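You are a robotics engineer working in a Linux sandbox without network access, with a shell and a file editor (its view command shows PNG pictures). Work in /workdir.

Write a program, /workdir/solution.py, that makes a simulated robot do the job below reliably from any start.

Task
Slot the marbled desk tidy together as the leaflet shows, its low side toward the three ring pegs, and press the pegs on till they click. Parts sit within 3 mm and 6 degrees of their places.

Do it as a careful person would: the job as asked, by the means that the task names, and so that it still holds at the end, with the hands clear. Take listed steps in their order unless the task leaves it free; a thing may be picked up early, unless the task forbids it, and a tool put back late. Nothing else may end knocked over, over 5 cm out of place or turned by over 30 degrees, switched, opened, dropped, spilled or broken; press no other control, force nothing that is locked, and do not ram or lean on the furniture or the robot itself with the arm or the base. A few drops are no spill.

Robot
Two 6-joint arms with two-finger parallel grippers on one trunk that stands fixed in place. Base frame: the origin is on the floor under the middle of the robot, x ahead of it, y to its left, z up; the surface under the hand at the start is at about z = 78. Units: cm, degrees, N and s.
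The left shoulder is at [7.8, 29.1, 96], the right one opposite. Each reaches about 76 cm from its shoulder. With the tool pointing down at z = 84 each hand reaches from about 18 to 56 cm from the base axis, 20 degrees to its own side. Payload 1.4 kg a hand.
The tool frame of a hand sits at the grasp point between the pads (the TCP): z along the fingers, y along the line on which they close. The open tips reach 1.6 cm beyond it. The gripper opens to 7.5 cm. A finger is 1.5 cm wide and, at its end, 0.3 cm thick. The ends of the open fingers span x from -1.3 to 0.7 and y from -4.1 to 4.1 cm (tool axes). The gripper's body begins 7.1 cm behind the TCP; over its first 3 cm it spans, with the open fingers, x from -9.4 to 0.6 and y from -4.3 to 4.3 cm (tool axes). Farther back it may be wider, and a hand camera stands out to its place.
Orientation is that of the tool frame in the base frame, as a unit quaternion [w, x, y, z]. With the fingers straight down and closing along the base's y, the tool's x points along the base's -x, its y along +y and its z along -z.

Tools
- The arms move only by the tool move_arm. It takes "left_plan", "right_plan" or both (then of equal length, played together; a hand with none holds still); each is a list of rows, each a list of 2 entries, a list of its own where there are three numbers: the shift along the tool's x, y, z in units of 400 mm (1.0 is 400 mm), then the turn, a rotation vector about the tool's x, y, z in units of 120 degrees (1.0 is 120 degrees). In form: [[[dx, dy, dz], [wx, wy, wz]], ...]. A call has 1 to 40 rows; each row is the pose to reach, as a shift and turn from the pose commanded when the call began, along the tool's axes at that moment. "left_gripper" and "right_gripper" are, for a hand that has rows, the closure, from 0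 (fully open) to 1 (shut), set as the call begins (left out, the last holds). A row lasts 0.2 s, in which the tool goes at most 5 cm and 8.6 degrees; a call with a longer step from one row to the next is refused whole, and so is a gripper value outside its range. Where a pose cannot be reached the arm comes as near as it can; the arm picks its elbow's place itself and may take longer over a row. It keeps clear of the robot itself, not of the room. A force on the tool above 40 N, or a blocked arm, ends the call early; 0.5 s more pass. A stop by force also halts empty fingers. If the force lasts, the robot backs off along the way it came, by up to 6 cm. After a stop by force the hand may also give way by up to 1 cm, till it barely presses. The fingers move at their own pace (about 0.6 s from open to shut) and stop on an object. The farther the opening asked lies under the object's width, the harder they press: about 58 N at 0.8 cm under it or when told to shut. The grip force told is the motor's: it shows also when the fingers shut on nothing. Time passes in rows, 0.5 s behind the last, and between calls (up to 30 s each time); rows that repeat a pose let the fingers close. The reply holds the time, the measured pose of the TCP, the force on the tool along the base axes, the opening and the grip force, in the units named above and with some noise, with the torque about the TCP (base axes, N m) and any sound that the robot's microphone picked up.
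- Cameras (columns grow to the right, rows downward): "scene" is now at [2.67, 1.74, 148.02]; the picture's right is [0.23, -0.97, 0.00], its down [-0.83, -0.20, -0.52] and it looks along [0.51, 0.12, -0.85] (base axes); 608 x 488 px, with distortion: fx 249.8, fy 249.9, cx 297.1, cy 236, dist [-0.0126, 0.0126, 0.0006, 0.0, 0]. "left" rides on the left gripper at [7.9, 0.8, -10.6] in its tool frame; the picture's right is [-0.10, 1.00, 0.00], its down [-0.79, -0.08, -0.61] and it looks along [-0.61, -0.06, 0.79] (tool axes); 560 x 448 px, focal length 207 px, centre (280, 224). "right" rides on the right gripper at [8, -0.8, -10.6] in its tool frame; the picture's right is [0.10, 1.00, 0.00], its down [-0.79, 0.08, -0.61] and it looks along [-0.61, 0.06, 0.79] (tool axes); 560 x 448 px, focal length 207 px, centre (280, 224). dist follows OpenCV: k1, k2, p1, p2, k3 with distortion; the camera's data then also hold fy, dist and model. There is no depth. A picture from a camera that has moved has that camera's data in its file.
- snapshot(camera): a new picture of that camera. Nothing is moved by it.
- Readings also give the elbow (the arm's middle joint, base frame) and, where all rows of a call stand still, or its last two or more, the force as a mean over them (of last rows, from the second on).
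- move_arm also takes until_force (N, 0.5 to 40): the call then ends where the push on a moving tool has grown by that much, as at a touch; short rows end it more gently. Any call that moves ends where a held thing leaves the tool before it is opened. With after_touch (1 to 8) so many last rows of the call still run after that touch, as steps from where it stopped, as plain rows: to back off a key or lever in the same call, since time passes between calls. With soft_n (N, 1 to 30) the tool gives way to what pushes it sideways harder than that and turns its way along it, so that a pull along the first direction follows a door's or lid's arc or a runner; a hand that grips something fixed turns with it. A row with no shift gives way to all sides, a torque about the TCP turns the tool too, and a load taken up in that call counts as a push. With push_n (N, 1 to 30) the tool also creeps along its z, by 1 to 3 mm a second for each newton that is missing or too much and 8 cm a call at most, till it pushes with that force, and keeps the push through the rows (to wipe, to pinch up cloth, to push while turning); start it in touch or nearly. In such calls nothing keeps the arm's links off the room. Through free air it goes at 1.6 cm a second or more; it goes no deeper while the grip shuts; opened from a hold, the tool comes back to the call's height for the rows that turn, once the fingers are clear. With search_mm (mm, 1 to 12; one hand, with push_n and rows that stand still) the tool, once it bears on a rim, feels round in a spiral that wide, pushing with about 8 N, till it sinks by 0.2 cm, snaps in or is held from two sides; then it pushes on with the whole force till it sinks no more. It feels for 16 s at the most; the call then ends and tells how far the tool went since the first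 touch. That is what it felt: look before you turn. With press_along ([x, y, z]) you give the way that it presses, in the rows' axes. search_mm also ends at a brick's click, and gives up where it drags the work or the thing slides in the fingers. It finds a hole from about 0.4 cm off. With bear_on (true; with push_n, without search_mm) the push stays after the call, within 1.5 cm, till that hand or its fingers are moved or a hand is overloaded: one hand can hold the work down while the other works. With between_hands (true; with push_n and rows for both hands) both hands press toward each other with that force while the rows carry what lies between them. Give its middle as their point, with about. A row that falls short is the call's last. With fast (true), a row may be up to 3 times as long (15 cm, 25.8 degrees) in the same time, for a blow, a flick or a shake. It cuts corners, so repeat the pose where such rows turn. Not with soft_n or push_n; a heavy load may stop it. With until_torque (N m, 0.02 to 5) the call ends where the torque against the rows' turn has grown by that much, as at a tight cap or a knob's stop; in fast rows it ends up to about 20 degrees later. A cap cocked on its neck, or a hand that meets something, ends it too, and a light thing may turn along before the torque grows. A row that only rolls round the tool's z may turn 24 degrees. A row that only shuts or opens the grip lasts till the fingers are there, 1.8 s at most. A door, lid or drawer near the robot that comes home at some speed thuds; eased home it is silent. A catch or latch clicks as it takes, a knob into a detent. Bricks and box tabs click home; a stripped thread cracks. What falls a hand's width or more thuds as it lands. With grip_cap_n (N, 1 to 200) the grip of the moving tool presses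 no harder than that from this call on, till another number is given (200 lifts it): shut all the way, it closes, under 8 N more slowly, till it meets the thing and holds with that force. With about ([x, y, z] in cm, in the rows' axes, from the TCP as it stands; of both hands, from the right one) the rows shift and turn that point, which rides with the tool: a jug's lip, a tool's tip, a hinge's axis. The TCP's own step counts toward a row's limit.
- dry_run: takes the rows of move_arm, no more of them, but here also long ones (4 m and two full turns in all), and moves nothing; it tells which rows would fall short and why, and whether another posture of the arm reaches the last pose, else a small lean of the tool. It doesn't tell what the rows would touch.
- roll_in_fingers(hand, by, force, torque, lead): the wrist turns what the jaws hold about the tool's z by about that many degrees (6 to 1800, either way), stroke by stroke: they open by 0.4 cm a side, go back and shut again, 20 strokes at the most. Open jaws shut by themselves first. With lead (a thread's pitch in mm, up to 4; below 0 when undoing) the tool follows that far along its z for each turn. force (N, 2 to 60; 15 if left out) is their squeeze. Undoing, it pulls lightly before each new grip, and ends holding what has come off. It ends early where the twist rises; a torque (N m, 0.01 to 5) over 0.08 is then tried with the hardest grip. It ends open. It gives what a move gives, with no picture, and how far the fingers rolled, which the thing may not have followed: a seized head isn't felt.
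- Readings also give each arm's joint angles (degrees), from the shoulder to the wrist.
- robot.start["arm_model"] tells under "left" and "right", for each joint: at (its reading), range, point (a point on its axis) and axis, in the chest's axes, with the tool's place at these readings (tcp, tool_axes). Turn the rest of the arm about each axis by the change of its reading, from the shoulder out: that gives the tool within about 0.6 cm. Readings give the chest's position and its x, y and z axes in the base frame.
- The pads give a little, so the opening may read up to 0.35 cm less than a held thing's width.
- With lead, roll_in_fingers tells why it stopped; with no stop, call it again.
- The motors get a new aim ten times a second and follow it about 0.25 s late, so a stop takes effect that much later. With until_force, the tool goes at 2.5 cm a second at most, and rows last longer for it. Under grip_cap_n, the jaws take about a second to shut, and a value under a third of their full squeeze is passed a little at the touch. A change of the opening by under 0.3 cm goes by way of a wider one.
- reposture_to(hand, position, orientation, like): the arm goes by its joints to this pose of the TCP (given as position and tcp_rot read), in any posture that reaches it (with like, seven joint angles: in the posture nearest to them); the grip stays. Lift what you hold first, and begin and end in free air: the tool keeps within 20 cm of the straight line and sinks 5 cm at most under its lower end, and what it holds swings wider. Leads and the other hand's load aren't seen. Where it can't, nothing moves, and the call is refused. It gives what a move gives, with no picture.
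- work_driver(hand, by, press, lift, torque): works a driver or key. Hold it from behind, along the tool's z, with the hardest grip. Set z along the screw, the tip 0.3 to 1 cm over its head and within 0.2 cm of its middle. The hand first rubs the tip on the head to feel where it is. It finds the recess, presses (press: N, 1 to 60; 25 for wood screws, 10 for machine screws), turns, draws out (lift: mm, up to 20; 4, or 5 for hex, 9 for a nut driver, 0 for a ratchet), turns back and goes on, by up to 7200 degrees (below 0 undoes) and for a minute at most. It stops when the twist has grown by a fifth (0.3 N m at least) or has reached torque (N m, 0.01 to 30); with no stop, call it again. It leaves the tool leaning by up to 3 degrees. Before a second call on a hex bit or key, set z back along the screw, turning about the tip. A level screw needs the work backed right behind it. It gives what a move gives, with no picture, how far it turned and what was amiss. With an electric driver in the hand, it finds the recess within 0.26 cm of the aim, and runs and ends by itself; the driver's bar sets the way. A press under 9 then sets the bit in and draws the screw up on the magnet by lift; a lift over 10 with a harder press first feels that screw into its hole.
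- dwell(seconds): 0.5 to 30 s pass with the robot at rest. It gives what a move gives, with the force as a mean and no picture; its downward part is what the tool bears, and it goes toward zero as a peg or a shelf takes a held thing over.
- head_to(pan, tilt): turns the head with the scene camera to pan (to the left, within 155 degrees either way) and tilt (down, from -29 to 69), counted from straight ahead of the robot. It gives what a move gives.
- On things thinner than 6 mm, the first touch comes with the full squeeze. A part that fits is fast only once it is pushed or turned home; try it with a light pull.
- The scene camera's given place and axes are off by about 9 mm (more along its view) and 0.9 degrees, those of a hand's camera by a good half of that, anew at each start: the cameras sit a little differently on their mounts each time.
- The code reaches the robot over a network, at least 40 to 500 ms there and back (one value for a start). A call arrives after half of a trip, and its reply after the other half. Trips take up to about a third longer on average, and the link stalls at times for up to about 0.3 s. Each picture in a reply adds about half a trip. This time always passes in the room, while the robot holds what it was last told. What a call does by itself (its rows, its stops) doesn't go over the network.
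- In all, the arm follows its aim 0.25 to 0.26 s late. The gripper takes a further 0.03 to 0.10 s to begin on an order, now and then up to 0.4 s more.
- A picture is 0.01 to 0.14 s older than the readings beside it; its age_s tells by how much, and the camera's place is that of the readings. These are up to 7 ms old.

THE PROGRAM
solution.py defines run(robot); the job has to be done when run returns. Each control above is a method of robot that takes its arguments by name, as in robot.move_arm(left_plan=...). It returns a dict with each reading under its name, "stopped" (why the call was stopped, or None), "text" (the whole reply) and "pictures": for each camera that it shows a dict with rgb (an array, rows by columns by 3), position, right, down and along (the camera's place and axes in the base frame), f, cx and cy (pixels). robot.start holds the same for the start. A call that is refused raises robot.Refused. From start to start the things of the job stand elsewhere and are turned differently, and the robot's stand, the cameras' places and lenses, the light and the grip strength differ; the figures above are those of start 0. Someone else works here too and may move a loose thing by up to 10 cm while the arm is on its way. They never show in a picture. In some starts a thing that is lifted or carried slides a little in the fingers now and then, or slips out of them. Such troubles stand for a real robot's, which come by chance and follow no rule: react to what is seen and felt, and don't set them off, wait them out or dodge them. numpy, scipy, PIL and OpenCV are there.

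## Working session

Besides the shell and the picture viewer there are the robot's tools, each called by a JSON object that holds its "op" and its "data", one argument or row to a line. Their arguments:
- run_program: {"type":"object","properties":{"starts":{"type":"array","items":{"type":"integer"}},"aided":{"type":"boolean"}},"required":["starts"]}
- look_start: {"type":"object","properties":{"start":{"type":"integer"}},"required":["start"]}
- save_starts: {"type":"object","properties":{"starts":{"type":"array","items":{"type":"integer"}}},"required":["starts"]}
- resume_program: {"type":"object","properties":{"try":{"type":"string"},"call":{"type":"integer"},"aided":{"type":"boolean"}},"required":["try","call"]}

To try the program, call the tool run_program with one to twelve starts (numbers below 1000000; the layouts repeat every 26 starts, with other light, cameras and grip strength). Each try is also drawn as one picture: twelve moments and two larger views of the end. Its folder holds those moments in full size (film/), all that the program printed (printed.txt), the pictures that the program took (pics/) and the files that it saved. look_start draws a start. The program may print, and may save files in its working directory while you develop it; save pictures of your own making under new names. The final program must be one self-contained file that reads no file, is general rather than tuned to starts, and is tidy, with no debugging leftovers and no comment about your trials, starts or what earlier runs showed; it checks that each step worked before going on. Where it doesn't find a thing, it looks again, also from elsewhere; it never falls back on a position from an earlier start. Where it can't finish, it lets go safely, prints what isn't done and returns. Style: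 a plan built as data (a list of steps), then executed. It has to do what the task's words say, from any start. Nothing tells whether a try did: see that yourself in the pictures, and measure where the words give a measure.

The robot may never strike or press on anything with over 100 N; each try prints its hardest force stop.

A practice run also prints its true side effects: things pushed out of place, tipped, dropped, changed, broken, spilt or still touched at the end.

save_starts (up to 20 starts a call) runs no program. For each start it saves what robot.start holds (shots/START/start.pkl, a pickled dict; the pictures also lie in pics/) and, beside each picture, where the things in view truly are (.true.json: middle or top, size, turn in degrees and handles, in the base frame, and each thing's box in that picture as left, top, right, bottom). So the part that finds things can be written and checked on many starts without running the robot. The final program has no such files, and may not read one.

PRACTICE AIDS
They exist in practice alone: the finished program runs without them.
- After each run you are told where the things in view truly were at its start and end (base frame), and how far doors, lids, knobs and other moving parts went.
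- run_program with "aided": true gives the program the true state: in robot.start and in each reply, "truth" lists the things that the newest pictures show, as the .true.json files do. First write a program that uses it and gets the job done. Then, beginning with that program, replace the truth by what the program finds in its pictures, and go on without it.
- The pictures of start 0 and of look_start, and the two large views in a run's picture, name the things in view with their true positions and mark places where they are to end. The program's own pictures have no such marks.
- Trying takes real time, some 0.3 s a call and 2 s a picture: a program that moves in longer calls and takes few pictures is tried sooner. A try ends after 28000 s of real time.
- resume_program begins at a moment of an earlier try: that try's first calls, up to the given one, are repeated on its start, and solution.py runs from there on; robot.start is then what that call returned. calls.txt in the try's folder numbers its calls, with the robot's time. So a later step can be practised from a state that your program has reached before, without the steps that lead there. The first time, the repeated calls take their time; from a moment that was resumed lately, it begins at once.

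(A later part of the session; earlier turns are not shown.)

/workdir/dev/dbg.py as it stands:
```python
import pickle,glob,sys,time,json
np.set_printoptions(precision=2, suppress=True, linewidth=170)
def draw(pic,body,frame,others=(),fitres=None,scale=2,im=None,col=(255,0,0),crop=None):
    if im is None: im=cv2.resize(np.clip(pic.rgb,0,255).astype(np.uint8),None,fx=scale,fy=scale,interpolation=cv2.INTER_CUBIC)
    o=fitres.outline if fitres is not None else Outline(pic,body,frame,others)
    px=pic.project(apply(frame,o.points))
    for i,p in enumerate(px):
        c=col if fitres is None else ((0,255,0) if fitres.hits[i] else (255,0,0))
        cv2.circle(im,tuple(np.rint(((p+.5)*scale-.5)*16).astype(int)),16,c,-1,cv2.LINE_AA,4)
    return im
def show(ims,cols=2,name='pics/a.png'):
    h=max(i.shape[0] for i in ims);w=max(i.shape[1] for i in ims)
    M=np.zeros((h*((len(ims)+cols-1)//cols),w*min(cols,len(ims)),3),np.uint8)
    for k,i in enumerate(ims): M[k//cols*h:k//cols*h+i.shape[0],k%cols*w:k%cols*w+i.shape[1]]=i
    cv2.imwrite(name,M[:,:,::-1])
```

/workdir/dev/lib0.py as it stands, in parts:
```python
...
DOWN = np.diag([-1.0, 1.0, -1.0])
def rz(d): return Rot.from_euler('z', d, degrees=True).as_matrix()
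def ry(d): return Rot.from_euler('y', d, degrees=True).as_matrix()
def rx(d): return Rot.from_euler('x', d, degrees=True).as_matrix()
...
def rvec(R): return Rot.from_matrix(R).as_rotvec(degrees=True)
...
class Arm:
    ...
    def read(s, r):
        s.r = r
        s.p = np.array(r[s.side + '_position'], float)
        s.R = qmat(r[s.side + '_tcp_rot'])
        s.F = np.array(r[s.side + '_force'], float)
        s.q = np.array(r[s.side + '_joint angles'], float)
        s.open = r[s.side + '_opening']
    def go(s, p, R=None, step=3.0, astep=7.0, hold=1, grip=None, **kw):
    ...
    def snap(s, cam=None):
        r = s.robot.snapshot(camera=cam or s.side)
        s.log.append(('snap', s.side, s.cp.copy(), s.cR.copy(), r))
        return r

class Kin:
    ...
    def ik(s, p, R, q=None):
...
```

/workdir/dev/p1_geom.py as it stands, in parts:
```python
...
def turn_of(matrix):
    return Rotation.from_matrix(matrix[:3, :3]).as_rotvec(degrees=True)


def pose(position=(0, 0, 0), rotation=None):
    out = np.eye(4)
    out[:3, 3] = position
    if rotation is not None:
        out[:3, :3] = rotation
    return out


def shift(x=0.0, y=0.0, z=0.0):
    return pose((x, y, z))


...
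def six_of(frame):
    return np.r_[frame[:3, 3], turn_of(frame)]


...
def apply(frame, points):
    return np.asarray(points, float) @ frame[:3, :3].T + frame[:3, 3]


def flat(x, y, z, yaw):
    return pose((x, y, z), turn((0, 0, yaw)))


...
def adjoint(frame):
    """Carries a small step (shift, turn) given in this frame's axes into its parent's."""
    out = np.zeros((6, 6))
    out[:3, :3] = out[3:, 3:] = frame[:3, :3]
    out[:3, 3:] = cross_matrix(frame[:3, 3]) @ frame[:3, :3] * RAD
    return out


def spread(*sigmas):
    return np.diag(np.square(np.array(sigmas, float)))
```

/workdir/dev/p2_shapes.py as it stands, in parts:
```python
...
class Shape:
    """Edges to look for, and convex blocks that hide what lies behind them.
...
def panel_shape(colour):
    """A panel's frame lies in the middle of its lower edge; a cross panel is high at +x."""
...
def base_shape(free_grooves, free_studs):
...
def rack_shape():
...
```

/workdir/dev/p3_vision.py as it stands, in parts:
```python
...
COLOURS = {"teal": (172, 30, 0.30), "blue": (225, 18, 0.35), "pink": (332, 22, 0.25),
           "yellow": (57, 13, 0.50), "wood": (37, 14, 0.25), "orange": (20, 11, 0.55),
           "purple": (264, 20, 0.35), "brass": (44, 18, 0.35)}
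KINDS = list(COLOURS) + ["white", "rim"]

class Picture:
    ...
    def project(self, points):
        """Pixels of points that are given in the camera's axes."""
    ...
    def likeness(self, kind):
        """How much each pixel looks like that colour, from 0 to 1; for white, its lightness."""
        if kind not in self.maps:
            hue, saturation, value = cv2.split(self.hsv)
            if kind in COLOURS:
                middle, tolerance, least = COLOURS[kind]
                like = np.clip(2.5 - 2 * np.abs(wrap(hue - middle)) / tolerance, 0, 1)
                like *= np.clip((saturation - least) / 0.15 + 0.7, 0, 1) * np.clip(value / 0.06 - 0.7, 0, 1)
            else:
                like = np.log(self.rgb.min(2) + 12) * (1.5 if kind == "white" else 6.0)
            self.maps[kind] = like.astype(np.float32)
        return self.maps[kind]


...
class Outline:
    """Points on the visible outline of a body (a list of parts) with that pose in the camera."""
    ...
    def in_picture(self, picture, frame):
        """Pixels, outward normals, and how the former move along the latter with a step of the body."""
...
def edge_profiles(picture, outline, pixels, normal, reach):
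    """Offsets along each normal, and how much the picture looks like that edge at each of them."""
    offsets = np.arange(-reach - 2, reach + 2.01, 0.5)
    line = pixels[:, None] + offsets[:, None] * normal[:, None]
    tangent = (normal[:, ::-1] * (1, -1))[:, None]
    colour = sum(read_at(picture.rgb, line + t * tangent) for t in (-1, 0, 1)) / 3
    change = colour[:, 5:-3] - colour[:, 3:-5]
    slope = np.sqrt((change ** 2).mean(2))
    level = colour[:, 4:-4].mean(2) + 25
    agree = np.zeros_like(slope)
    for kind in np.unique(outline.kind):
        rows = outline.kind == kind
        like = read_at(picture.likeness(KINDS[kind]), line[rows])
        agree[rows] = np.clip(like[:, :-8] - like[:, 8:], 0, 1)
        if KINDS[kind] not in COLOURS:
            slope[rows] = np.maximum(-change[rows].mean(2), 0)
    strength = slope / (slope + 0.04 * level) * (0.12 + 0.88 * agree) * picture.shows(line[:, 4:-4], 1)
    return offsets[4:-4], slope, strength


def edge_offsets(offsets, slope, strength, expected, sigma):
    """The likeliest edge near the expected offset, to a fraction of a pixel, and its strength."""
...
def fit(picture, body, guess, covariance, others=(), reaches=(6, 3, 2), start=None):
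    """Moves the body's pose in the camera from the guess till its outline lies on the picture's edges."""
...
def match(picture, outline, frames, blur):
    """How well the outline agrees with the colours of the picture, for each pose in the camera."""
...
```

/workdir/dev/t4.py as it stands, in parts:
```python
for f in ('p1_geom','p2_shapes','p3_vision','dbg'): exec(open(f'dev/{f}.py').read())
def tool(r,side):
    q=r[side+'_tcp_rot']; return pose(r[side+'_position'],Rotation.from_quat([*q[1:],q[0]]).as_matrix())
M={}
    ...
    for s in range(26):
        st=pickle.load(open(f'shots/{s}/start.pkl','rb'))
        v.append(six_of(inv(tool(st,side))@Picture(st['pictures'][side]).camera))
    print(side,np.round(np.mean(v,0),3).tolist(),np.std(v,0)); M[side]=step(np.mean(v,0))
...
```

```bash
cd /workdir; cat > dev/t5.py <<'E'
for f in ('p1_geom','p2_shapes','p3_vision','dbg'): exec(open(f'dev/{f}.py').read().replace('["white", "rim"]','["white", "rim", "dark"]').replace('(1.5 if kind == "white" else 6.0)','{"white": 1.5, "rim": 6.0, "dark": -2.0}[kind]').replace('np.maximum(-change[rows].mean(2), 0)','np.maximum(change[rows].mean(2) * (1 if KINDS[kind] == "dark" else -1), 0)'))
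def tool(r,side):
    q=r[side+'_tcp_rot']; return pose(r[side+'_position'],Rotation.from_quat([*q[1:],q[0]]).as_matrix())
V=np.array([(0.55,0.3,1.5),(0.55,0.85,-0.8),(0.55,1.1,-1.5),(0.55,2.2,-4.8),(-1.0,0,0.9),(-4.9,0,-3.0)])
def fingers(opening,V):
    e=[]
    for sg in (-1,1):
        P=(V+(0,opening/2,0))*(1,sg,1)
        for i,j,n in ((0,1,1),(2,3,1),(4,5,-1)):
            e.append((P[i],P[j],(0,sg*n,0),(0,sg*n,0),'dark'))
    return [(Shape(e),np.eye(4))]
data=[]
for s in range(26):
    st=pickle.load(open(f'shots/{s}/start.pkl','rb'))
    for side in ('left','right'):
        p=Picture(st['pictures'][side]); data.append((s,side,p,inv(p.camera)@tool(st,side)))
C=spread(.4,.4,.4,.4,.4,.4)
from scipy.optimize import least_squares
g=np.arange(-1.2,1.21,.15)
grid=np.array([shift(x,y,z) for x in g[::2] for y in g for z in g[::2]])
starts=[]
for s,side,p,T in data:
    o=Outline(p,fingers(7.5,V),T); sc=match(p,o,T@grid,1.0); starts.append(T@grid[sc.argmax()])
for it in range(3):
    out=[];meas=[]
    for k,(s,side,p,T) in enumerate(data):
        F=fit(p,fingers(7.5,V),T,C,start=starts[k],reaches=(5,3,2)); starts[k]=F.frame
        out.append(np.r_[six_of(inv(T)@F.frame),F.share])
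        o=F.outline; px,n,G=o.in_picture(p,F.frame); off,st_=edge_offsets(*edge_profiles(p,o,px,n,3),np.zeros(len(px)),1.5)
        for P,d,w,gg in zip(o.points,off,st_,G):
            if w>.4: meas.append((*P,d/np.linalg.norm(gg[:3])))
    out=np.array(out); print('mean',out.mean(0),'L',out[::2].mean(0),'R',out[1::2].mean(0),'std',out.std(0),'minshare',np.sort(out[:,6])[:5])
    meas=np.array(meas)
    for sg in(-1,1):
      print(sg,'outer',[round(float(np.median(meas[(meas[:,0]>0)&(meas[:,1]*sg>0)&(abs(meas[:,2]-z)<.4),3])),3) for z in np.arange(1.2,-5,-.6)])
      print(sg,'inner',[round(float(np.median(meas[(meas[:,0]<0)&(meas[:,1]*sg>0)&(abs(meas[:,2]-z)<.4),3])),3) for z in np.arange(.6,-3,-.6)])
    break
ims=[]
for k in np.argsort(out[:,6])[[0,1,2,30]]:
    s,side,p,T=data[k]; F=fit(p,fingers(7.5,V),T,C,start=starts[k],reaches=(2,)); ims.append(draw(p,None,F.frame,fitres=F)[340:660,220:940])
show(ims)
E
python3 dev/t5.py
```

```text
mean [-0.01  0.03 -0.25 -0.02 -0.2   0.    0.44] L [ 0.12  0.02 -0.26  0.03 -0.19 -0.01  0.41] R [-0.14  0.05 -0.24 -0.06 -0.21  0.02  0.47] std [0.5  0.35 0.45 0.14 0.08 0.08 0.06] minshare [0.3  0.32 0.34 0.35 0.36]
-1 outer [0.004, -0.029, -0.052, -0.069, -0.061, -0.047, -0.019, 0.007, 0.032, 0.056, 0.066]
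-1 inner [0.036, 0.021, -0.019, -0.045, -0.083, -0.112]
1 outer [0.006, -0.019, -0.043, -0.067, -0.044, -0.027, 0.001, 0.028, 0.059, 0.076, 0.078]
1 inner [0.032, 0.009, -0.026, -0.07, -0.109, -0.13]
```

View /workdir/pics/a.png

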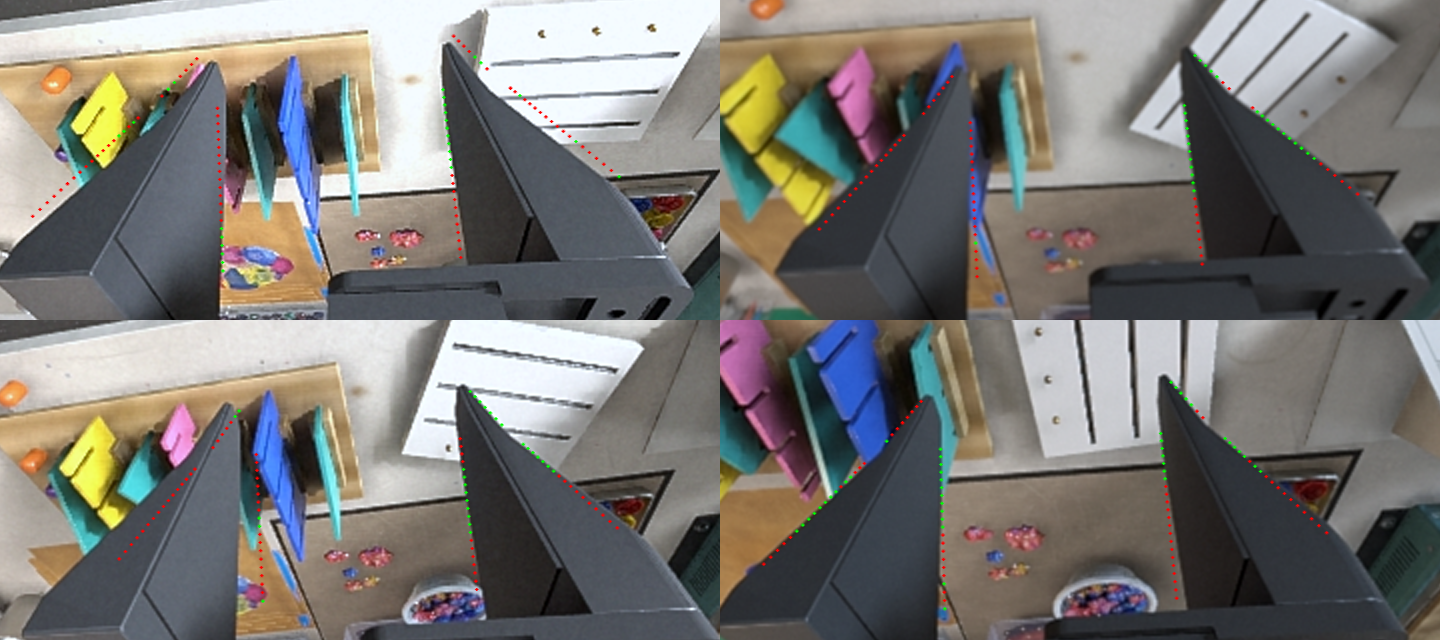

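```bash
cd /workdir; python3 - <<'E'
s=open('dev/p3_vision.py').read()
s=s.replace('["white", "rim"]','["white", "rim", "dark"]')
s=s.replace('''            else:
                like = np.log(self.rgb.min(2) + 12) * (1.5 if kind == "white" else 6.0)''','''            elif kind == "dark":
                like = -2.0 * np.log(np.clip(self.rgb.max(2), 60, 160))
            else:
                like = np.log(self.rgb.min(2) + 12) * (1.5 if kind == "white" else 6.0)''')
s=s.replace('''        if KINDS[kind] not in COLOURS:
            slope''','''        if KINDS[kind] in ("white", "rim"):
            slope''')
open('dev/p3_vision.py','w').write(s)
E
cat > dev/t5.py <<'E'
for f in ('p1_geom','p2_shapes','p3_vision','dbg'): exec(open(f'dev/{f}.py').read())
def tool(r,side):
    q=r[side+'_tcp_rot']; return pose(r[side+'_position'],Rotation.from_quat([*q[1:],q[0]]).as_matrix())
# params: tip z, outer d at zs, inner x at zs
ZO=[1.5,0.3,-0.8,-2.0,-3.4,-4.8]; ZI=[1.2,0.0,-1.5,-2.8]
par=np.array([1.6, .28,.5,.8,1.25,1.75,2.25, -.7,-1.9,-3.5,-4.9, 1.6, 0.55])
def fingers(opening,par):
    e=[]
    O=np.array([(par[12],d,z) for d,z in zip(par[1:7],ZO)]); I=np.array([(x,0,z) for x,z in zip(par[7:11],ZI)])
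    for sg in (-1,1):
        for P,n in((O,1),(I,-1)):
            P=(P+(0,opening/2,0))*(1,sg,1)
            for a,b in zip(P,P[1:]): e.append((a,b,(0,sg*n,0),(0,sg*n,0),'dark'))
        P=(np.array([(0.4,0,par[0]),(-0.4,0,par[0])])+(0,opening/2,0))*(1,sg,1)
        e.append((P[0],P[1],(0,-sg,1),(0,-sg,1),'dark'))
    return [(Shape(e),np.eye(4))]
data=[]
for s in range(26):
    st=pickle.load(open(f'shots/{s}/start.pkl','rb'))
    for side in ('left','right'):
        p=Picture(st['pictures'][side]); data.append((s,side,p,inv(p.camera)@tool(st,side)))
C=spread(.4,.4,.4,.4,.4,.4)
g=np.arange(-1.2,1.21,.15)
grid=np.array([shift(x,y,z) for x in g[::2] for y in g for z in g[::2]])
starts=[]
for s,side,p,T in data:
    o=Outline(p,fingers(7.5,par),T); sc=match(p,o,T@grid,1.0); starts.append(T@grid[sc.argmax()])
for it in range(8):
    out=[];n_=len(par);H=np.diag(np.ones(n_)*1.);b=np.zeros(n_)
    for k,(s,side,p,T) in enumerate(data):
        F=fit(p,fingers(7.5,par),T,C,start=starts[k],reaches=(5,3,2)); starts[k]=F.frame
        out.append(np.r_[six_of(inv(T)@F.frame),F.share])
        o=F.outline; px,n,G=o.in_picture(p,F.frame); off,w=edge_offsets(*edge_profiles(p,o,px,n,3),np.zeros(len(px)),1.5)
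        w=w/(1+off**2)**2*(F.share>np.median([x[6] for x in out])*.8)
        J=np.zeros((len(px),n_)); P=o.points; sg=np.sign(P[:,1]); outer=abs(P[:,1])>3.76; tip=~outer&(abs(o.along[:,2])<.01); inner=~outer&~tip
        for i in range(6): J[:,1+i]=outer*np.interp(-P[:,2],-np.array(ZO),np.eye(6)[i])*G[:,1]*sg
        for i in range(4): J[:,7+i]=inner*np.interp(-P[:,2],-np.array(ZI),np.eye(4)[i])*G[:,0]
        J[:,0]=tip*G[:,2]; J[:,12]=outer*G[:,0]
        Hp=G.T@(w[:,None]*G)+np.linalg.inv(C)*.25; Hc=J.T@(w[:,None]*G); r0=six_of(inv(F.frame)@T)
        H+=J.T@(w[:,None]*J)-Hc@np.linalg.solve(Hp,Hc.T); b+=J.T@(w*off)-Hc@np.linalg.solve(Hp,G.T@(w*off)+np.linalg.inv(C)@r0*.25)
    par=par+np.linalg.solve(H,b)
    out=np.array(out)
    if it in(0,7): print('mean',out.mean(0),'L',out[::2].mean(0),'R',out[1::2].mean(0),'std',out.std(0),'minshare',np.sort(out[:,6])[:8]); print(par)
ims=[]
for k in np.argsort(out[:,6])[[0,1,2,30]]:
    s,side,p,T=data[k]; F=fit(p,fingers(7.5,par),T,C,start=starts[k],reaches=(2,)); ims.append(draw(p,None,F.frame,fitres=F)[340:660,220:940])
show(ims)
E
python3 dev/t5.py
```

```text
mean [ 0.01  0.03 -0.18 -0.04 -0.28  0.02  0.59] L [ 0.14  0.   -0.21 -0.02 -0.26  0.02  0.56] R [-0.13  0.05 -0.16 -0.06 -0.29  0.03  0.62] std [0.49 0.35 0.53 0.22 0.12 0.13 0.07] minshare [0.48 0.48 0.5  0.5  0.51 0.51 0.52 0.53]
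[ 1.57  0.22  0.43  0.63  1.09  1.67  2.23 -0.87 -1.86 -3.04 -4.46  1.6   0.61]
mean [-0.    0.04 -0.43 -0.07 -0.06  0.02  0.9 ] L [ 0.12  0.04 -0.4  -0.11 -0.04 -0.04  0.85] R [-0.12  0.03 -0.45 -0.03 -0.07  0.08  0.94] std [0.48 0.34 0.56 0.25 0.21 0.14 0.07] minshare [0.69 0.77 0.77 0.8  0.8  0.81 0.82 0.82]
[ 2.    0.18  0.4   0.58  1.06  1.66  2.24 -1.3  -2.19 -3.13 -3.98  1.6   0.75]
```

View /workdir/pics/a.png

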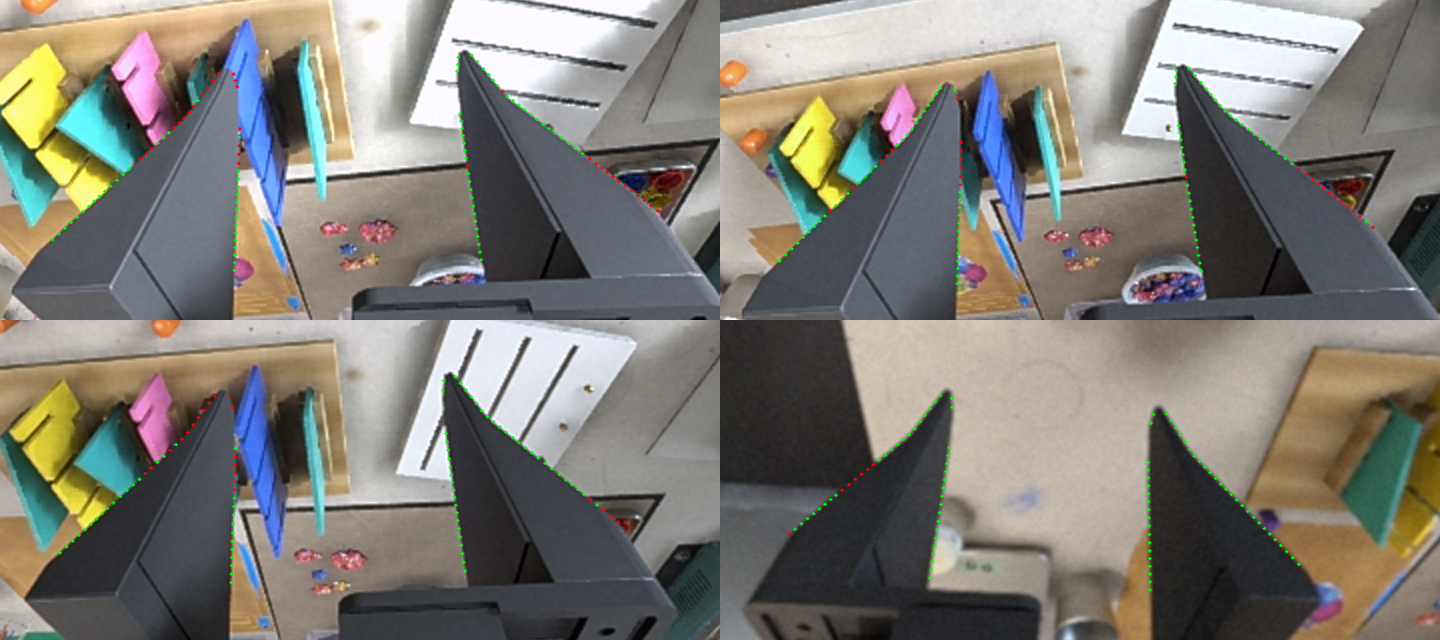

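```bash
cd /workdir
cat >> dev/p2_shapes.py <<'E'
# A finger in the tool's axes, y counted outward from its pad: its outer front edge and the pad's rear edge.
FINGER_FRONT = np.array([(0.75, 0.18, 1.07), (0.75, 0.40, -0.13), (0.75, 0.58, -1.23),
                         (0.75, 1.06, -2.43), (0.75, 1.66, -3.83), (0.75, 2.24, -5.23)])
FINGER_REAR = np.array([(-1.30, 0, 0.77), (-2.19, 0, -0.43), (-3.13, 0, -1.93), (-3.98, 0, -3.23)])
FINGER_END = np.array([(0.4, 0, 1.57), (-0.4, 0, 1.57)])
FINGER_ROOT = np.array([(0.75, 2.6, -6.2), (0.75, 2.6, -7.1), (-5.0, 0, -7.1)])
TIP = 1.6


def finger(points, opening, side):
    return (points + (0, opening / 2, 0)) * (1, side, 1)


def fingers_shape(opening):
    edges = []
    for side in (-1, 1):
        for line, normal in ((FINGER_FRONT, (0, side, 0)), (FINGER_REAR, (0, -side, 0)), (FINGER_END, (0, -side, 1))):
            points = finger(line, opening, side)
            edges += [(a, b, normal, normal, "dark") for a, b in zip(points, points[1:])]
    return Shape(edges)


E
cat > dev/e1.py <<'E'
def run(robot):
    log=[]
    L=Arm(robot,'left',log); R=Arm(robot,'right',log); L.quiet=R.quiet=True
    T={t['name']:t for t in robot.start['truth']} if isinstance(robot.start['truth'],list) else robot.start['truth']
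    if 'things' in T: T={t['name']:t for t in T['things']}
    rack=np.array(T['panel board']['centre']); base=np.array(T['tidy base']['centre'])
    rng=np.random.default_rng(1)
    R.go([25,-40,100]); 
    for A,n in ((L,26),(R,14)):
        k=0
        while k<n:
            if A is L: p=np.array([rng.uniform(28,50),rng.uniform(rack[1]+5,base[1]+2),rng.uniform(92,99)]); yaw=rng.uniform(-110,90)
            else: p=np.array([rng.uniform(28,50),rng.uniform(rack[1]-18,rack[1]+10),rng.uniform(92,99)]); yaw=rng.uniform(-60,110)
            O=rz(yaw)@ry(-rng.uniform(-10,25))@rx(rng.uniform(-8,8))@DOWN
            q,m=A.K.ik(p,O,A.q[A.K.k])
            if m<4 or q[2]<25 or abs(rvec(A.cR.T@O)).max()>150: continue
            if A.go(p,O,step=4.5,astep=8,hold=2) is None: continue
            A.snap(); k+=1
        A.go([28,30 if A is L else -30,99],DOWN)
    pickle.dump((robot.start,log),open('log.pkl','wb'))
E
cat dev/lib0.py dev/e1.py > solution.py
```

```text
(no output)
```

{"op": "run_program", "data": {
  "starts": [0,12,18],
  "aided": true
}}

```text
start 0: the program ran to its end; ended at 126 s after 83 calls; force stops 0; side effects: none; picture: runs/008_start0/film.png
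truly, at the start (base frame, cm): tidy base middle [48.3, 28.7, 79.2], turned 139.0 degrees; long panel middle [43.5, -0.9, 81.7], turned 0.0 degrees; long panel middle [43.5, -9.7, 82.5], turned 0.0 degrees; long panel middle [43.5, 7.9, 83.2], turned 0.0 degrees; cross panel middle [43.5, 12.3, 83.1], turned 0.0 degrees; cross panel middle [43.5, 3.5, 83.1], turned 0.0 degrees; cross panel middle [43.5, -5.3, 83.1], turned 180.0 degrees; cross panel middle [43.5, -14.1, 83.1], turned 0.0 degrees; ring peg middle [54.5, -8.5, 79.1], turned 50.0 degrees; ring peg middle [31.8, -10.1, 79.1], turned -11.0 degrees; ring peg middle [30.0, -15.4, 79.1], turned 154.0 degrees; panel board middle [43.5, -3.5, 79.4], turned -90.0 degrees; dial middle [57.5, -56.0, 82.8], turned to 0.0 degrees (shut 0.0, open 355.0); kitchen timer middle [57.5, -56.0, 79.7], turned -90.0 degrees; heart charm middle [65.1, 11.1, 78.5], turned -90.0 degrees; rose charm middle [66.5, 16.5, 78.5], turned -90.0 degrees
truly, at the end (base frame, cm): tidy base middle [48.3, 28.7, 79.2], turned 139.0 degrees; long panel middle [43.5, -0.9, 81.7], turned 0.0 degrees; long panel middle [43.5, -9.7, 82.5], turned 0.0 degrees; long panel middle [43.5, 7.9, 83.2], turned 0.0 degrees; cross panel middle [43.5, 12.3, 83.1], turned 0.0 degrees; cross panel middle [43.5, 3.5, 83.1], turned 0.0 degrees; cross panel middle [43.5, -5.3, 83.1], turned 180.0 degrees; cross panel middle [43.5, -14.1, 83.1], turned 0.0 degrees; ring peg middle [54.5, -8.5, 79.1], turned 50.0 degrees; ring peg middle [31.8, -10.1, 79.1], turned -11.0 degrees; ring peg middle [30.0, -15.4, 79.1], turned 154.0 degrees; panel board middle [43.5, -3.5, 79.4], turned -90.0 degrees; bottle top middle [60.2, 44.9, 79.1], turned -67.0 degrees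; bottle top middle [60.2, 48.7, 79.1], turned -90.0 degrees; leaflet middle [42.8, 68.7, 91.3], turned -99.0 degrees; bottle top middle [63.8, 44.9, 79.1], turned -21.0 degrees
truly, parts that move: dial turns from 0 (shut) to 355 (open) degrees: 0 at the start, 0 to 0 on the way, 0 at the end

start 12: the program ran to its end; ended at 119 s after 83 calls; force stops 0; side effects: none; picture: runs/008_start12/film.png
truly, at the start (base frame, cm): tidy base middle [47.5, 26.2, 79.1], turned 148.0 degrees; long panel middle [48.1, -6.8, 81.7], turned -2.0 degrees; long panel middle [47.8, -15.6, 82.5], turned -2.0 degrees; long panel middle [48.3, 1.9, 83.2], turned -2.0 degrees; cross panel middle [48.4, 6.3, 83.1], turned -2.0 degrees; cross panel middle [48.2, -2.5, 83.1], turned -2.0 degrees; cross panel middle [47.9, -11.2, 83.1], turned 178.0 degrees; cross panel middle [47.7, -20.0, 83.1], turned -2.0 degrees; ring peg middle [60.0, -22.0, 79.1], turned 127.0 degrees; ring peg middle [59.6, -14.0, 79.1], turned -104.0 degrees; ring peg middle [52.9, -25.7, 80.0], turned 72.0 degrees; panel board middle [48.0, -9.4, 79.4], turned -92.0 degrees; dial middle [62.5, -61.0, 82.8], turned to 0.0 degrees (shut 0.0, open 355.0); kitchen timer middle [62.5, -61.0, 79.7], turned -90.0 degrees
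truly, at the end (base frame, cm): tidy base middle [47.5, 26.2, 79.1], turned 148.0 degrees; long panel middle [48.1, -6.8, 81.7], turned -2.0 degrees; long panel middle [47.8, -15.6, 82.5], turned -2.0 degrees; long panel middle [48.3, 1.9, 83.2], turned -2.0 degrees; cross panel middle [48.4, 6.3, 83.1], turned -2.0 degrees; cross panel middle [48.2, -2.5, 83.1], turned -2.0 degrees; cross panel middle [47.9, -11.2, 83.1], turned 178.0 degrees; cross panel middle [47.7, -20.0, 83.1], turned -2.0 degrees; ring peg middle [60.0, -22.0, 79.1], turned 127.0 degrees; ring peg middle [59.6, -14.0, 79.1], turned -104.0 degrees; ring peg middle [52.9, -25.7, 80.0], turned 72.0 degrees; panel board middle [48.0, -9.4, 79.4], turned -92.0 degrees; leaflet middle [49.7, 65.0, 91.3], turned -93.0 degrees; bottle top middle [65.2, 39.9, 79.1], turned -67.0 degrees; bottle top middle [65.2, 43.7, 79.1], turned -90.0 degrees
truly, parts that move: dial turns from 0 (shut) to 355 (open) degrees: 0 at the start, 0 to 0 on the way, 0 at the end

start 18: the program ran to its end; ended at 126 s after 83 calls; force stops 0; side effects: none; picture: runs/008_start18/film.png
truly, at the start (base frame, cm): tidy base middle [43.2, 31.1, 79.1], turned -70.0 degrees; long panel middle [40.5, 2.2, 81.7], turned 1.0 degrees; long panel middle [40.6, -6.6, 82.5], turned 1.0 degrees; long panel middle [40.4, 11.0, 83.2], turned 1.0 degrees; cross panel middle [40.3, 15.4, 83.1], turned 1.0 degrees; cross panel middle [40.5, 6.6, 83.1], turned 1.0 degrees; cross panel middle [40.6, -2.2, 83.1], turned -179.0 degrees; cross panel middle [40.7, -11.0, 83.1], turned 1.0 degrees; ring peg middle [48.7, -9.7, 80.0], turned 88.0 degrees; ring peg middle [53.4, -14.5, 79.1], turned -60.0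 degrees; ring peg middle [48.3, -16.1, 80.0], turned -5.0 degrees; panel board middle [40.6, -0.4, 79.4], turned -89.0 degrees; dial middle [57.5, -56.0, 82.8], turned to 0.0 degrees (shut 0.0, open 355.0); kitchen timer middle [57.5, -56.0, 79.7], turned -90.0 degrees; kitchen scale tare button middle [63.9, -57.0, 79.9], slid to -0.0 (shut 0.0, open 0.2); heart charm middle [65.1, 11.1, 78.5], turned -90.0 degrees
truly, at the end (base frame, cm): tidy base middle [43.2, 31.1, 79.1], turned -70.0 degrees; long panel middle [40.5, 2.2, 81.7], turned 1.0 degrees; long panel middle [40.6, -6.6, 82.5], turned 1.0 degrees; long panel middle [40.4, 11.0, 83.2], turned 1.0 degrees; cross panel middle [40.3, 15.4, 83.1], turned 1.0 degrees; cross panel middle [40.5, 6.6, 83.1], turned 1.0 degrees; cross panel middle [40.6, -2.2, 83.1], turned -179.0 degrees; cross panel middle [40.7, -11.0, 83.1], turned 1.0 degrees; ring peg middle [48.7, -9.7, 80.0], turned 88.0 degrees; ring peg middle [53.4, -14.5, 79.1], turned -60.0 degrees; ring peg middle [48.3, -16.1, 80.0], turned -5.0 degrees; panel board middle [40.6, -0.4, 79.4], turned -89.0 degrees; bottle top middle [60.2, 44.9, 79.1], turned -67.0 degrees; bottle top middle [60.2, 48.7, 79.1], turned -90.0 degrees; dial middle [57.5, -56.0, 82.8], turned to 0.0 degrees (shut 0.0, open 355.0); bottle top middle [63.8, 44.9, 79.1], turned -21.0 degrees
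truly, parts that move: dial turns from 0 (shut) to 355 (open) degrees: 0 at the start, 0 to 0 on the way, 0 at the end; kitchen scale tare button slides from 0 (shut) to 2 (open) mm: -0 at the start, -0 to -0 on the way, -0 at the end
```

```bash
ls /workdir/runs
```

```text
003_start1
004_start0
005_start0
006_start0
007_start0
008_start0
008_start12
008_start18
```

```bash
cd /workdir; cat >> dev/p3_vision.py <<'E'
def hide_gripper(picture, mount, opening):
    """Marks the pixels that the hand's own fingers and body cover."""
    seen = inv(mount)
    outlines = [np.array([(0.75, -5.6, -6.3), (0.75, 5.6, -6.3), (3, 7, -12), (3, -7, -12)])]
    for side in (-1, 1):
        rim = np.vstack([FINGER_END[:1], FINGER_FRONT, FINGER_ROOT, FINGER_REAR[::-1], FINGER_END[1:]])
        pad = np.vstack([rim[-6:], (0.75, 0, TIP), (0.75, 0, -7.1)])
        front = np.vstack([rim[1:9], (0.75, 0, -7.1), (0.75, 0, TIP)])
        outlines += [finger(points, opening, side) for points in (rim, pad, front)]
    covered = np.zeros_like(picture.free)
    for points in outlines:
        cv2.fillPoly(covered, [np.rint(picture.project(apply(seen, points))).astype(np.int32)], 1)
    lowest = int(picture.project(apply(seen, [(0.75, 0, -6.3)]))[0, 1])
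    covered[lowest:, 130:430] = 1
    picture.free = 1 - cv2.dilate(covered, np.ones((5, 5), np.uint8))


def grid(*axes):
    return np.stack(np.meshgrid(*axes, indexing="ij"), -1).reshape(-1, len(axes))


def span(limit, pitch):
    count = int(round(limit / pitch))
    return np.arange(-count, count + 1) * pitch


def steps(sixes):
    out = np.tile(np.eye(4), (len(sixes), 1, 1))
    out[:, :3, 3] = sixes[:, :3]
    out[:, :3, :3] = Rotation.from_rotvec(sixes[:, 3:], degrees=True).as_matrix()
    return out


def best_few(scores, sixes, count, apart):
    """The best candidates that differ by more than apart in some respect."""
    chosen, scores = [], scores.copy()
    while len(chosen) < count and scores.max() > -1:
        chosen.append(int(scores.argmax()))
        scores[(np.abs(sixes - sixes[chosen[-1]]) <= apart).all(1)] = -9
    return chosen


def calibrate_mount(picture, mount, opening):
    """The camera's pose in the tool, found from where it sees the fingers."""
    body, guess = [(fingers_shape(opening), np.eye(4))], inv(mount)
    sixes = grid(span(1.5, 0.3), span(1.5, 0.15), span(1.5, 0.15), [0], [0], [0])
    frames = guess @ steps(sixes)
    scores = match(picture, Outline(picture, body, guess), frames, 1.0)
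    fits = [fit(picture, body, guess, spread(0.6, 0.6, 0.6, 0.4, 0.4, 0.4), reaches=(5, 3, 2), start=frames[i])
            for i in best_few(scores, sixes, 3, 0.35)]
    return max(fits, key=lambda f: f.count)


E
cat > dev/t6.py <<'E'
for f in ('p1_geom','p2_shapes','p3_vision','dbg'): exec(open(f'dev/{f}.py').read())
def tool(r,side):
    q=r[side+'_tcp_rot']; return pose(r[side+'_position'],Rotation.from_quat([*q[1:],q[0]]).as_matrix())
ims=[];allres={}
for s in (0,12,18):
    st,log=pickle.load(open(f'runs/008_start{s}/log.pkl','rb'))
    T={t['name']:t for t in st['truth']}
    b=T['tidy base']; r=T['panel board']
    B=flat(*b['centre'][:2],78+BASE_HEIGHT,b['yaw']); Rk=flat(*r['centre'][:2],78.9,r['yaw']+90)
    rack=[(rack_shape(),np.eye(4))]+[(panel_shape(c),flat(0,y,0,180*(i==4))) for i,(c,y) in enumerate(zip('teal blue teal pink teal yellow teal'.split(),RACK_Y))]
    base=[(base_shape(GROOVE_Y,STUD_X),np.eye(4))]
    both=[(sh,Rk@p) for sh,p in rack]+[(sh,B@p) for sh,p in base]
    mount={};res=[]
    for side in('left','right'):
        p=Picture(st['pictures'][side]); F=calibrate_mount(p,inv(tool(st,side))@p.camera,7.5); mount[side]=inv(F.frame)
        print(s,side,six_of(inv(tool(st,side))@p.camera@F.frame),F.share)
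    last={}
    for kind,side,cp,cR,r in log:
        if kind=='move': mv=r; continue
        p=Picture(r['pictures'][side]); Tt=tool(mv,side)
        if len(res)%8==0:
            F=calibrate_mount(p,mount[side],7.5); print('    recal',side,six_of(mount[side]@F.frame),F.share)
        hide_gripper(p,mount[side],7.5)
        sixes=grid([0],[0],[0],span(9,.75),span(9,.75),span(8,2))
        frames=inv(mount[side])@steps(sixes)@inv(Tt)
        t0=time.time()
        o=Outline(p,both,inv(Tt@mount[side]),spacing=10)
        sc=match(p,o,frames,2.0)
        A=adjoint(Tt); C=A@spread(1,1,1,5,5,5)@A.T
        fits=[fit(p,both,inv(Tt@mount[side]),C,start=frames[i],reaches=(8,5,3,2)) for i in best_few(sc,sixes,3,1.6)]
        F=max(fits,key=lambda f:f.count)
        Ttrue=inv(F.frame)@inv(mount[side]); Ai=np.linalg.inv(A)
        cov=Ai@np.linalg.inv(F.information+np.linalg.inv(C))@Ai.T
        q=np.array(mv[side+'_joint angles'])
        if s==0 or F.share<.5: print(side[0],q[[0,1,3,4,5,6]].round(),'dp',Ttrue[:3,3]-Tt[:3,3],'dR',turn_of(Ttrue@inv(Tt)),'%.2f %d'%(F.share,F.count),'sd %.2f %.2f'%(np.sqrt(np.diag(cov))[:3].max(),np.sqrt(np.diag(cov))[3:].max()))
        res.append((side,q,Tt,Ttrue,cov,F.share,F.count,pose(cp,cR),mv[side+'_force']))
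        if s==0 and len(res) in(1,5,9,30): 
            im=draw(p,None,F.frame,fitres=F); im[cv2.resize(p.free,None,fx=2,fy=2)==0,2]=200; ims.append(cv2.resize(im[:680],None,fx=.8,fy=.8,interpolation=cv2.INTER_AREA))
    allres[s]=res
pickle.dump(allres,open('dev/kin.pkl','wb'))
show(ims)
E
time python3 dev/t6.py
```

```text
0 left [ 0.28  0.05 -0.13 -0.1  -0.03 -0.  ] 0.797979797979798
0 right [ 0.63 -0.4  -0.63 -0.22 -0.09  0.16] 0.9203539823008849
    recal left [ 0.   -0.01 -0.    0.05 -0.08 -0.  ] 0.8484848484848485
l [-6. 15. 99. 65. 90. 74.] dp [ 0.31 -0.09 -0.29] dR [-0.89  5.87  3.98] 0.99 405 sd 0.08 0.29
l [11. 21. 90. 75. 89. -8.] dp [0.03 0.66 0.35] dR [1.04 5.54 4.41] 0.86 430 sd 0.04 0.15
l [ 42.  16.  88.  68.  96. -11.] dp [-0.04  2.   -0.09] dR [2.75 4.78 4.16] 0.81 556 sd 0.04 0.11
l [ 33.  -7. 117.  60.  82. -63.] dp [-0.23  2.01 -0.3 ] dR [2.08 6.5  4.09] 0.73 334 sd 0.06 0.20
l [31. 36. 56. 82. 97. 23.] dp [-0.12  1.35 -0.05] dR [1.79 4.89 4.22] 0.83 728 sd 0.04 0.12
l [  3.   8. 100.  78.  91.  50.] dp [0.41 0.27 0.2 ] dR [0.74 5.74 4.38] 0.74 320 sd 0.07 0.19
l [ 47.  23.  79.  71. 108.  79.] dp [ 0.31  1.99 -0.38] dR [2.49 3.52 4.15] 0.65 418 sd 0.04 0.12
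l [  8.   1. 105.  73.  85.  91.] dp [ 0.43  0.86 -0.11] dR [0.46 6.66 4.24] 0.79 366 sd 0.05 0.16
    recal left [ 0.02 -0.01  0.    0.06  0.15  0.01] 0.9494949494949495
l [  2.  30.  68.  77.  73. -59.] dp [-0.41  0.32 -0.33] dR [-0.68  7.34  3.92] 0.88 564 sd 0.05 0.17
l [ 21.  -4. 114.  61. 100.  55.] dp [ 0.08  1.04 -0.23] dR [0.59 5.47 4.36] 0.70 344 sd 0.05 0.17
l [33. 38. 60. 68. 91.  7.] dp [-0.2   1.63 -0.35] dR [2.08 5.66 4.55] 0.81 804 sd 0.02 0.10
l [  8.  22.  79.  74.  85. -29.] dp [-0.22  0.49 -0.08] dR [0.12 6.44 4.27] 0.86 480 sd 0.06 0.19
l [44. 22. 86. 70. 91. -4.] dp [0.12 1.98 0.29] dR [3.43 4.31 4.24] 0.87 522 sd 0.04 0.10
l [17. 42. 60. 79. 84.  5.] dp [-0.17  0.79  0.28] dR [1.74 5.57 4.25] 0.90 834 sd 0.02 0.09
l [  5.  12. 100.  59.  92.  48.] dp [ 0.02  0.32 -0.29] dR [-0.99  6.36  4.01] 0.82 420 sd 0.04 0.16
l [27. 16. 96. 75. 94. 86.] dp [0.34 1.33 0.03] dR [2.4  4.09 4.42] 0.69 320 sd 0.04 0.19
    recal left [ 0.   -0.    0.02 -0.06  0.01 -0.01] 0.8585858585858586
l [ 18.  23.  82.  68.  94. -30.] dp [-0.36  0.82 -0.23] dR [0.78 5.64 4.13] 0.91 558 sd 0.05 0.17
l [ -1.  -2. 107.  66.  81. -38.] dp [-0.28  0.3  -0.24] dR [-1.2   6.73  4.3 ] 0.85 292 sd 0.10 0.29
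l [ 24.   2. 116.  37.  92.  11.] dp [-0.28  1.11 -0.78] dR [0.11 6.35 3.8 ] 0.81 647 sd 0.03 0.11
l [12. 31. 78. 69. 80. 83.] dp [ 0.29  0.68 -0.22] dR [0.87 7.02 4.07] 0.81 449 sd 0.03 0.15
l [ 12.  16. 100.  62.  89.  -8.] dp [-0.22  0.69  0.05] dR [0.62 5.84 4.33] 0.84 464 sd 0.03 0.14
l [ 42.   7. 102.  54.  94.   9.] dp [-0.05  1.99 -0.45] dR [2.31 5.48 3.92] 0.83 568 sd 0.04 0.11
l [  8.  30.  69.  71.  75. -44.] dp [-0.47  0.55 -0.33] dR [-0.04  7.41  4.05] 0.88 620 sd 0.05 0.15
l [ -1.  -5. 114.  67.  97.  43.] dp [ 0.21 -0.06 -0.14] dR [-0.72  5.75  4.13] 0.87 292 sd 0.08 0.21
    recal left [ 0.   -0.    0.01  0.05  0.03  0.04] 0.9393939393939394
l [ 19.   6. 110.  60.  86.  53.] dp [ 0.11  1.05 -0.06] dR [1.28 5.97 4.29] 0.73 446 sd 0.03 0.11
l [45. 20. 90. 70. 99. 43.] dp [0.23 1.88 0.1 ] dR [3.02 3.44 4.11] 0.79 407 sd 0.05 0.21
r [ 35.  54.  30.  75.  79. -44.] dp [ 0.12 -0.19 -0.16] dR [-3.9  -0.9   0.78] 0.82 464 sd 0.03 0.10
r [40. 19. 95. 67. 94. -3.] dp [ 0.35 -0.52  0.16] dR [-3.33 -0.98  1.67] 0.80 212 sd 0.05 0.18
r [ 26.   4. 102.  61.  92. -24.] dp [ 0.09 -0.47  0.08] dR [-3.57 -0.33  1.04] 0.78 249 sd 0.08 0.22
r [ 45.  14.  95.  64.  94. -46.] dp [ 0.42 -0.44  0.25] dR [-3.54 -1.36  1.57] 0.79 369 sd 0.04 0.14
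r [ 14.  30.  78.  69.  74. -89.] dp [ 0.13 -0.27  0.07] dR [-3.5   0.26  1.66] 0.82 326 sd 0.04 0.17
r [ 44.   9. 103.  60.  91. -44.] dp [ 0.41 -0.46  0.14] dR [-3.67 -1.43  1.56] 0.76 345 sd 0.04 0.15
    recal right [ 0.    0.    0.02 -0.    0.04 -0.01] 0.8672566371681416
r [ 33.  39.  64.  68.  73. -44.] dp [ 0.26 -0.39 -0.09] dR [-3.86 -0.78  1.55] 0.78 490 sd 0.02 0.10
r [29. 38. 68. 68. 82. 86.] dp [-0.06 -0.27 -0.45] dR [-3.41 -0.12  1.67] 0.76 468 sd 0.02 0.08
r [39. 27. 76. 73. 90. 14.] dp [ 0.21 -0.49 -0.04] dR [-3.67 -0.88  1.54] 0.74 349 sd 0.05 0.17
r [ 24.  27.  77.  74.  77. -77.] dp [ 0.22 -0.22  0.08] dR [-3.55 -0.38  1.9 ] 0.81 405 sd 0.03 0.13
r [ 31.  -2. 116.  63. 116.  68.] dp [ 0.08 -0.49  0.19] dR [-3.51 -0.17  1.62] 0.79 228 sd 0.04 0.14
r [10. 22. 83. 84. 86. 62.] dp [-0.06 -0.22 -0.04] dR [-2.93  0.41  2.33] 0.82 288 sd 0.04 0.13
r [35. 24. 76. 76. 86. 50.] dp [ 0.18 -0.38 -0.15] dR [-3.79 -0.16  1.86] 0.84 602 sd 0.04 0.11
r [30. 11. 98. 65. 89.  1.] dp [ 0.08 -0.42  0.04] dR [-3.64 -0.47  1.76] 0.77 270 sd 0.06 0.22
12 left [ 0.56 -0.05  0.13 -0.02  0.   -0.13] 0.8282828282828283
12 right [-0.21 -0.29 -0.07 -0.24 -0.41  0.22] 0.9375
    recal left [ 0.   -0.   -0.01 -0.05  0.07 -0.11] 0.9494949494949495
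    recal left [-0.01 -0.01  0.   -0.04 -0.01 -0.08] 0.9797979797979798
    recal left [ 0.01 -0.01  0.    0.05  0.02 -0.06] 0.9696969696969697
    recal left [ 0.   -0.01 -0.01 -0.02 -0.   -0.09] 0.9595959595959596
    recal right [ 0.    0.   -0.    0.03 -0.07  0.07] 0.9479166666666666
18 left [-0.07  0.21  0.28 -0.08 -0.22 -0.06] 0.8172043010752689
18 right [-0.32 -0.44  0.27  0.1   0.14  0.07] 1.0
    recal left [-0.01  0.    0.01 -0.03 -0.1  -0.03] 0.8172043010752689
    recal left [-0.   -0.    0.01  0.   -0.02 -0.04] 0.9247311827956989
    recal left [-0.01  0.    0.01 -0.   -0.16 -0.04] 0.8279569892473119
    recal left [-0.01  0.    0.01  0.01 -0.08 -0.02] 0.8602150537634409
    recal right [ 0.01  0.   -0.    0.02  0.06  0.02] 0.6914893617021277
real	0m57.898s
user	0m58.261s
sys	0m1.247s
```

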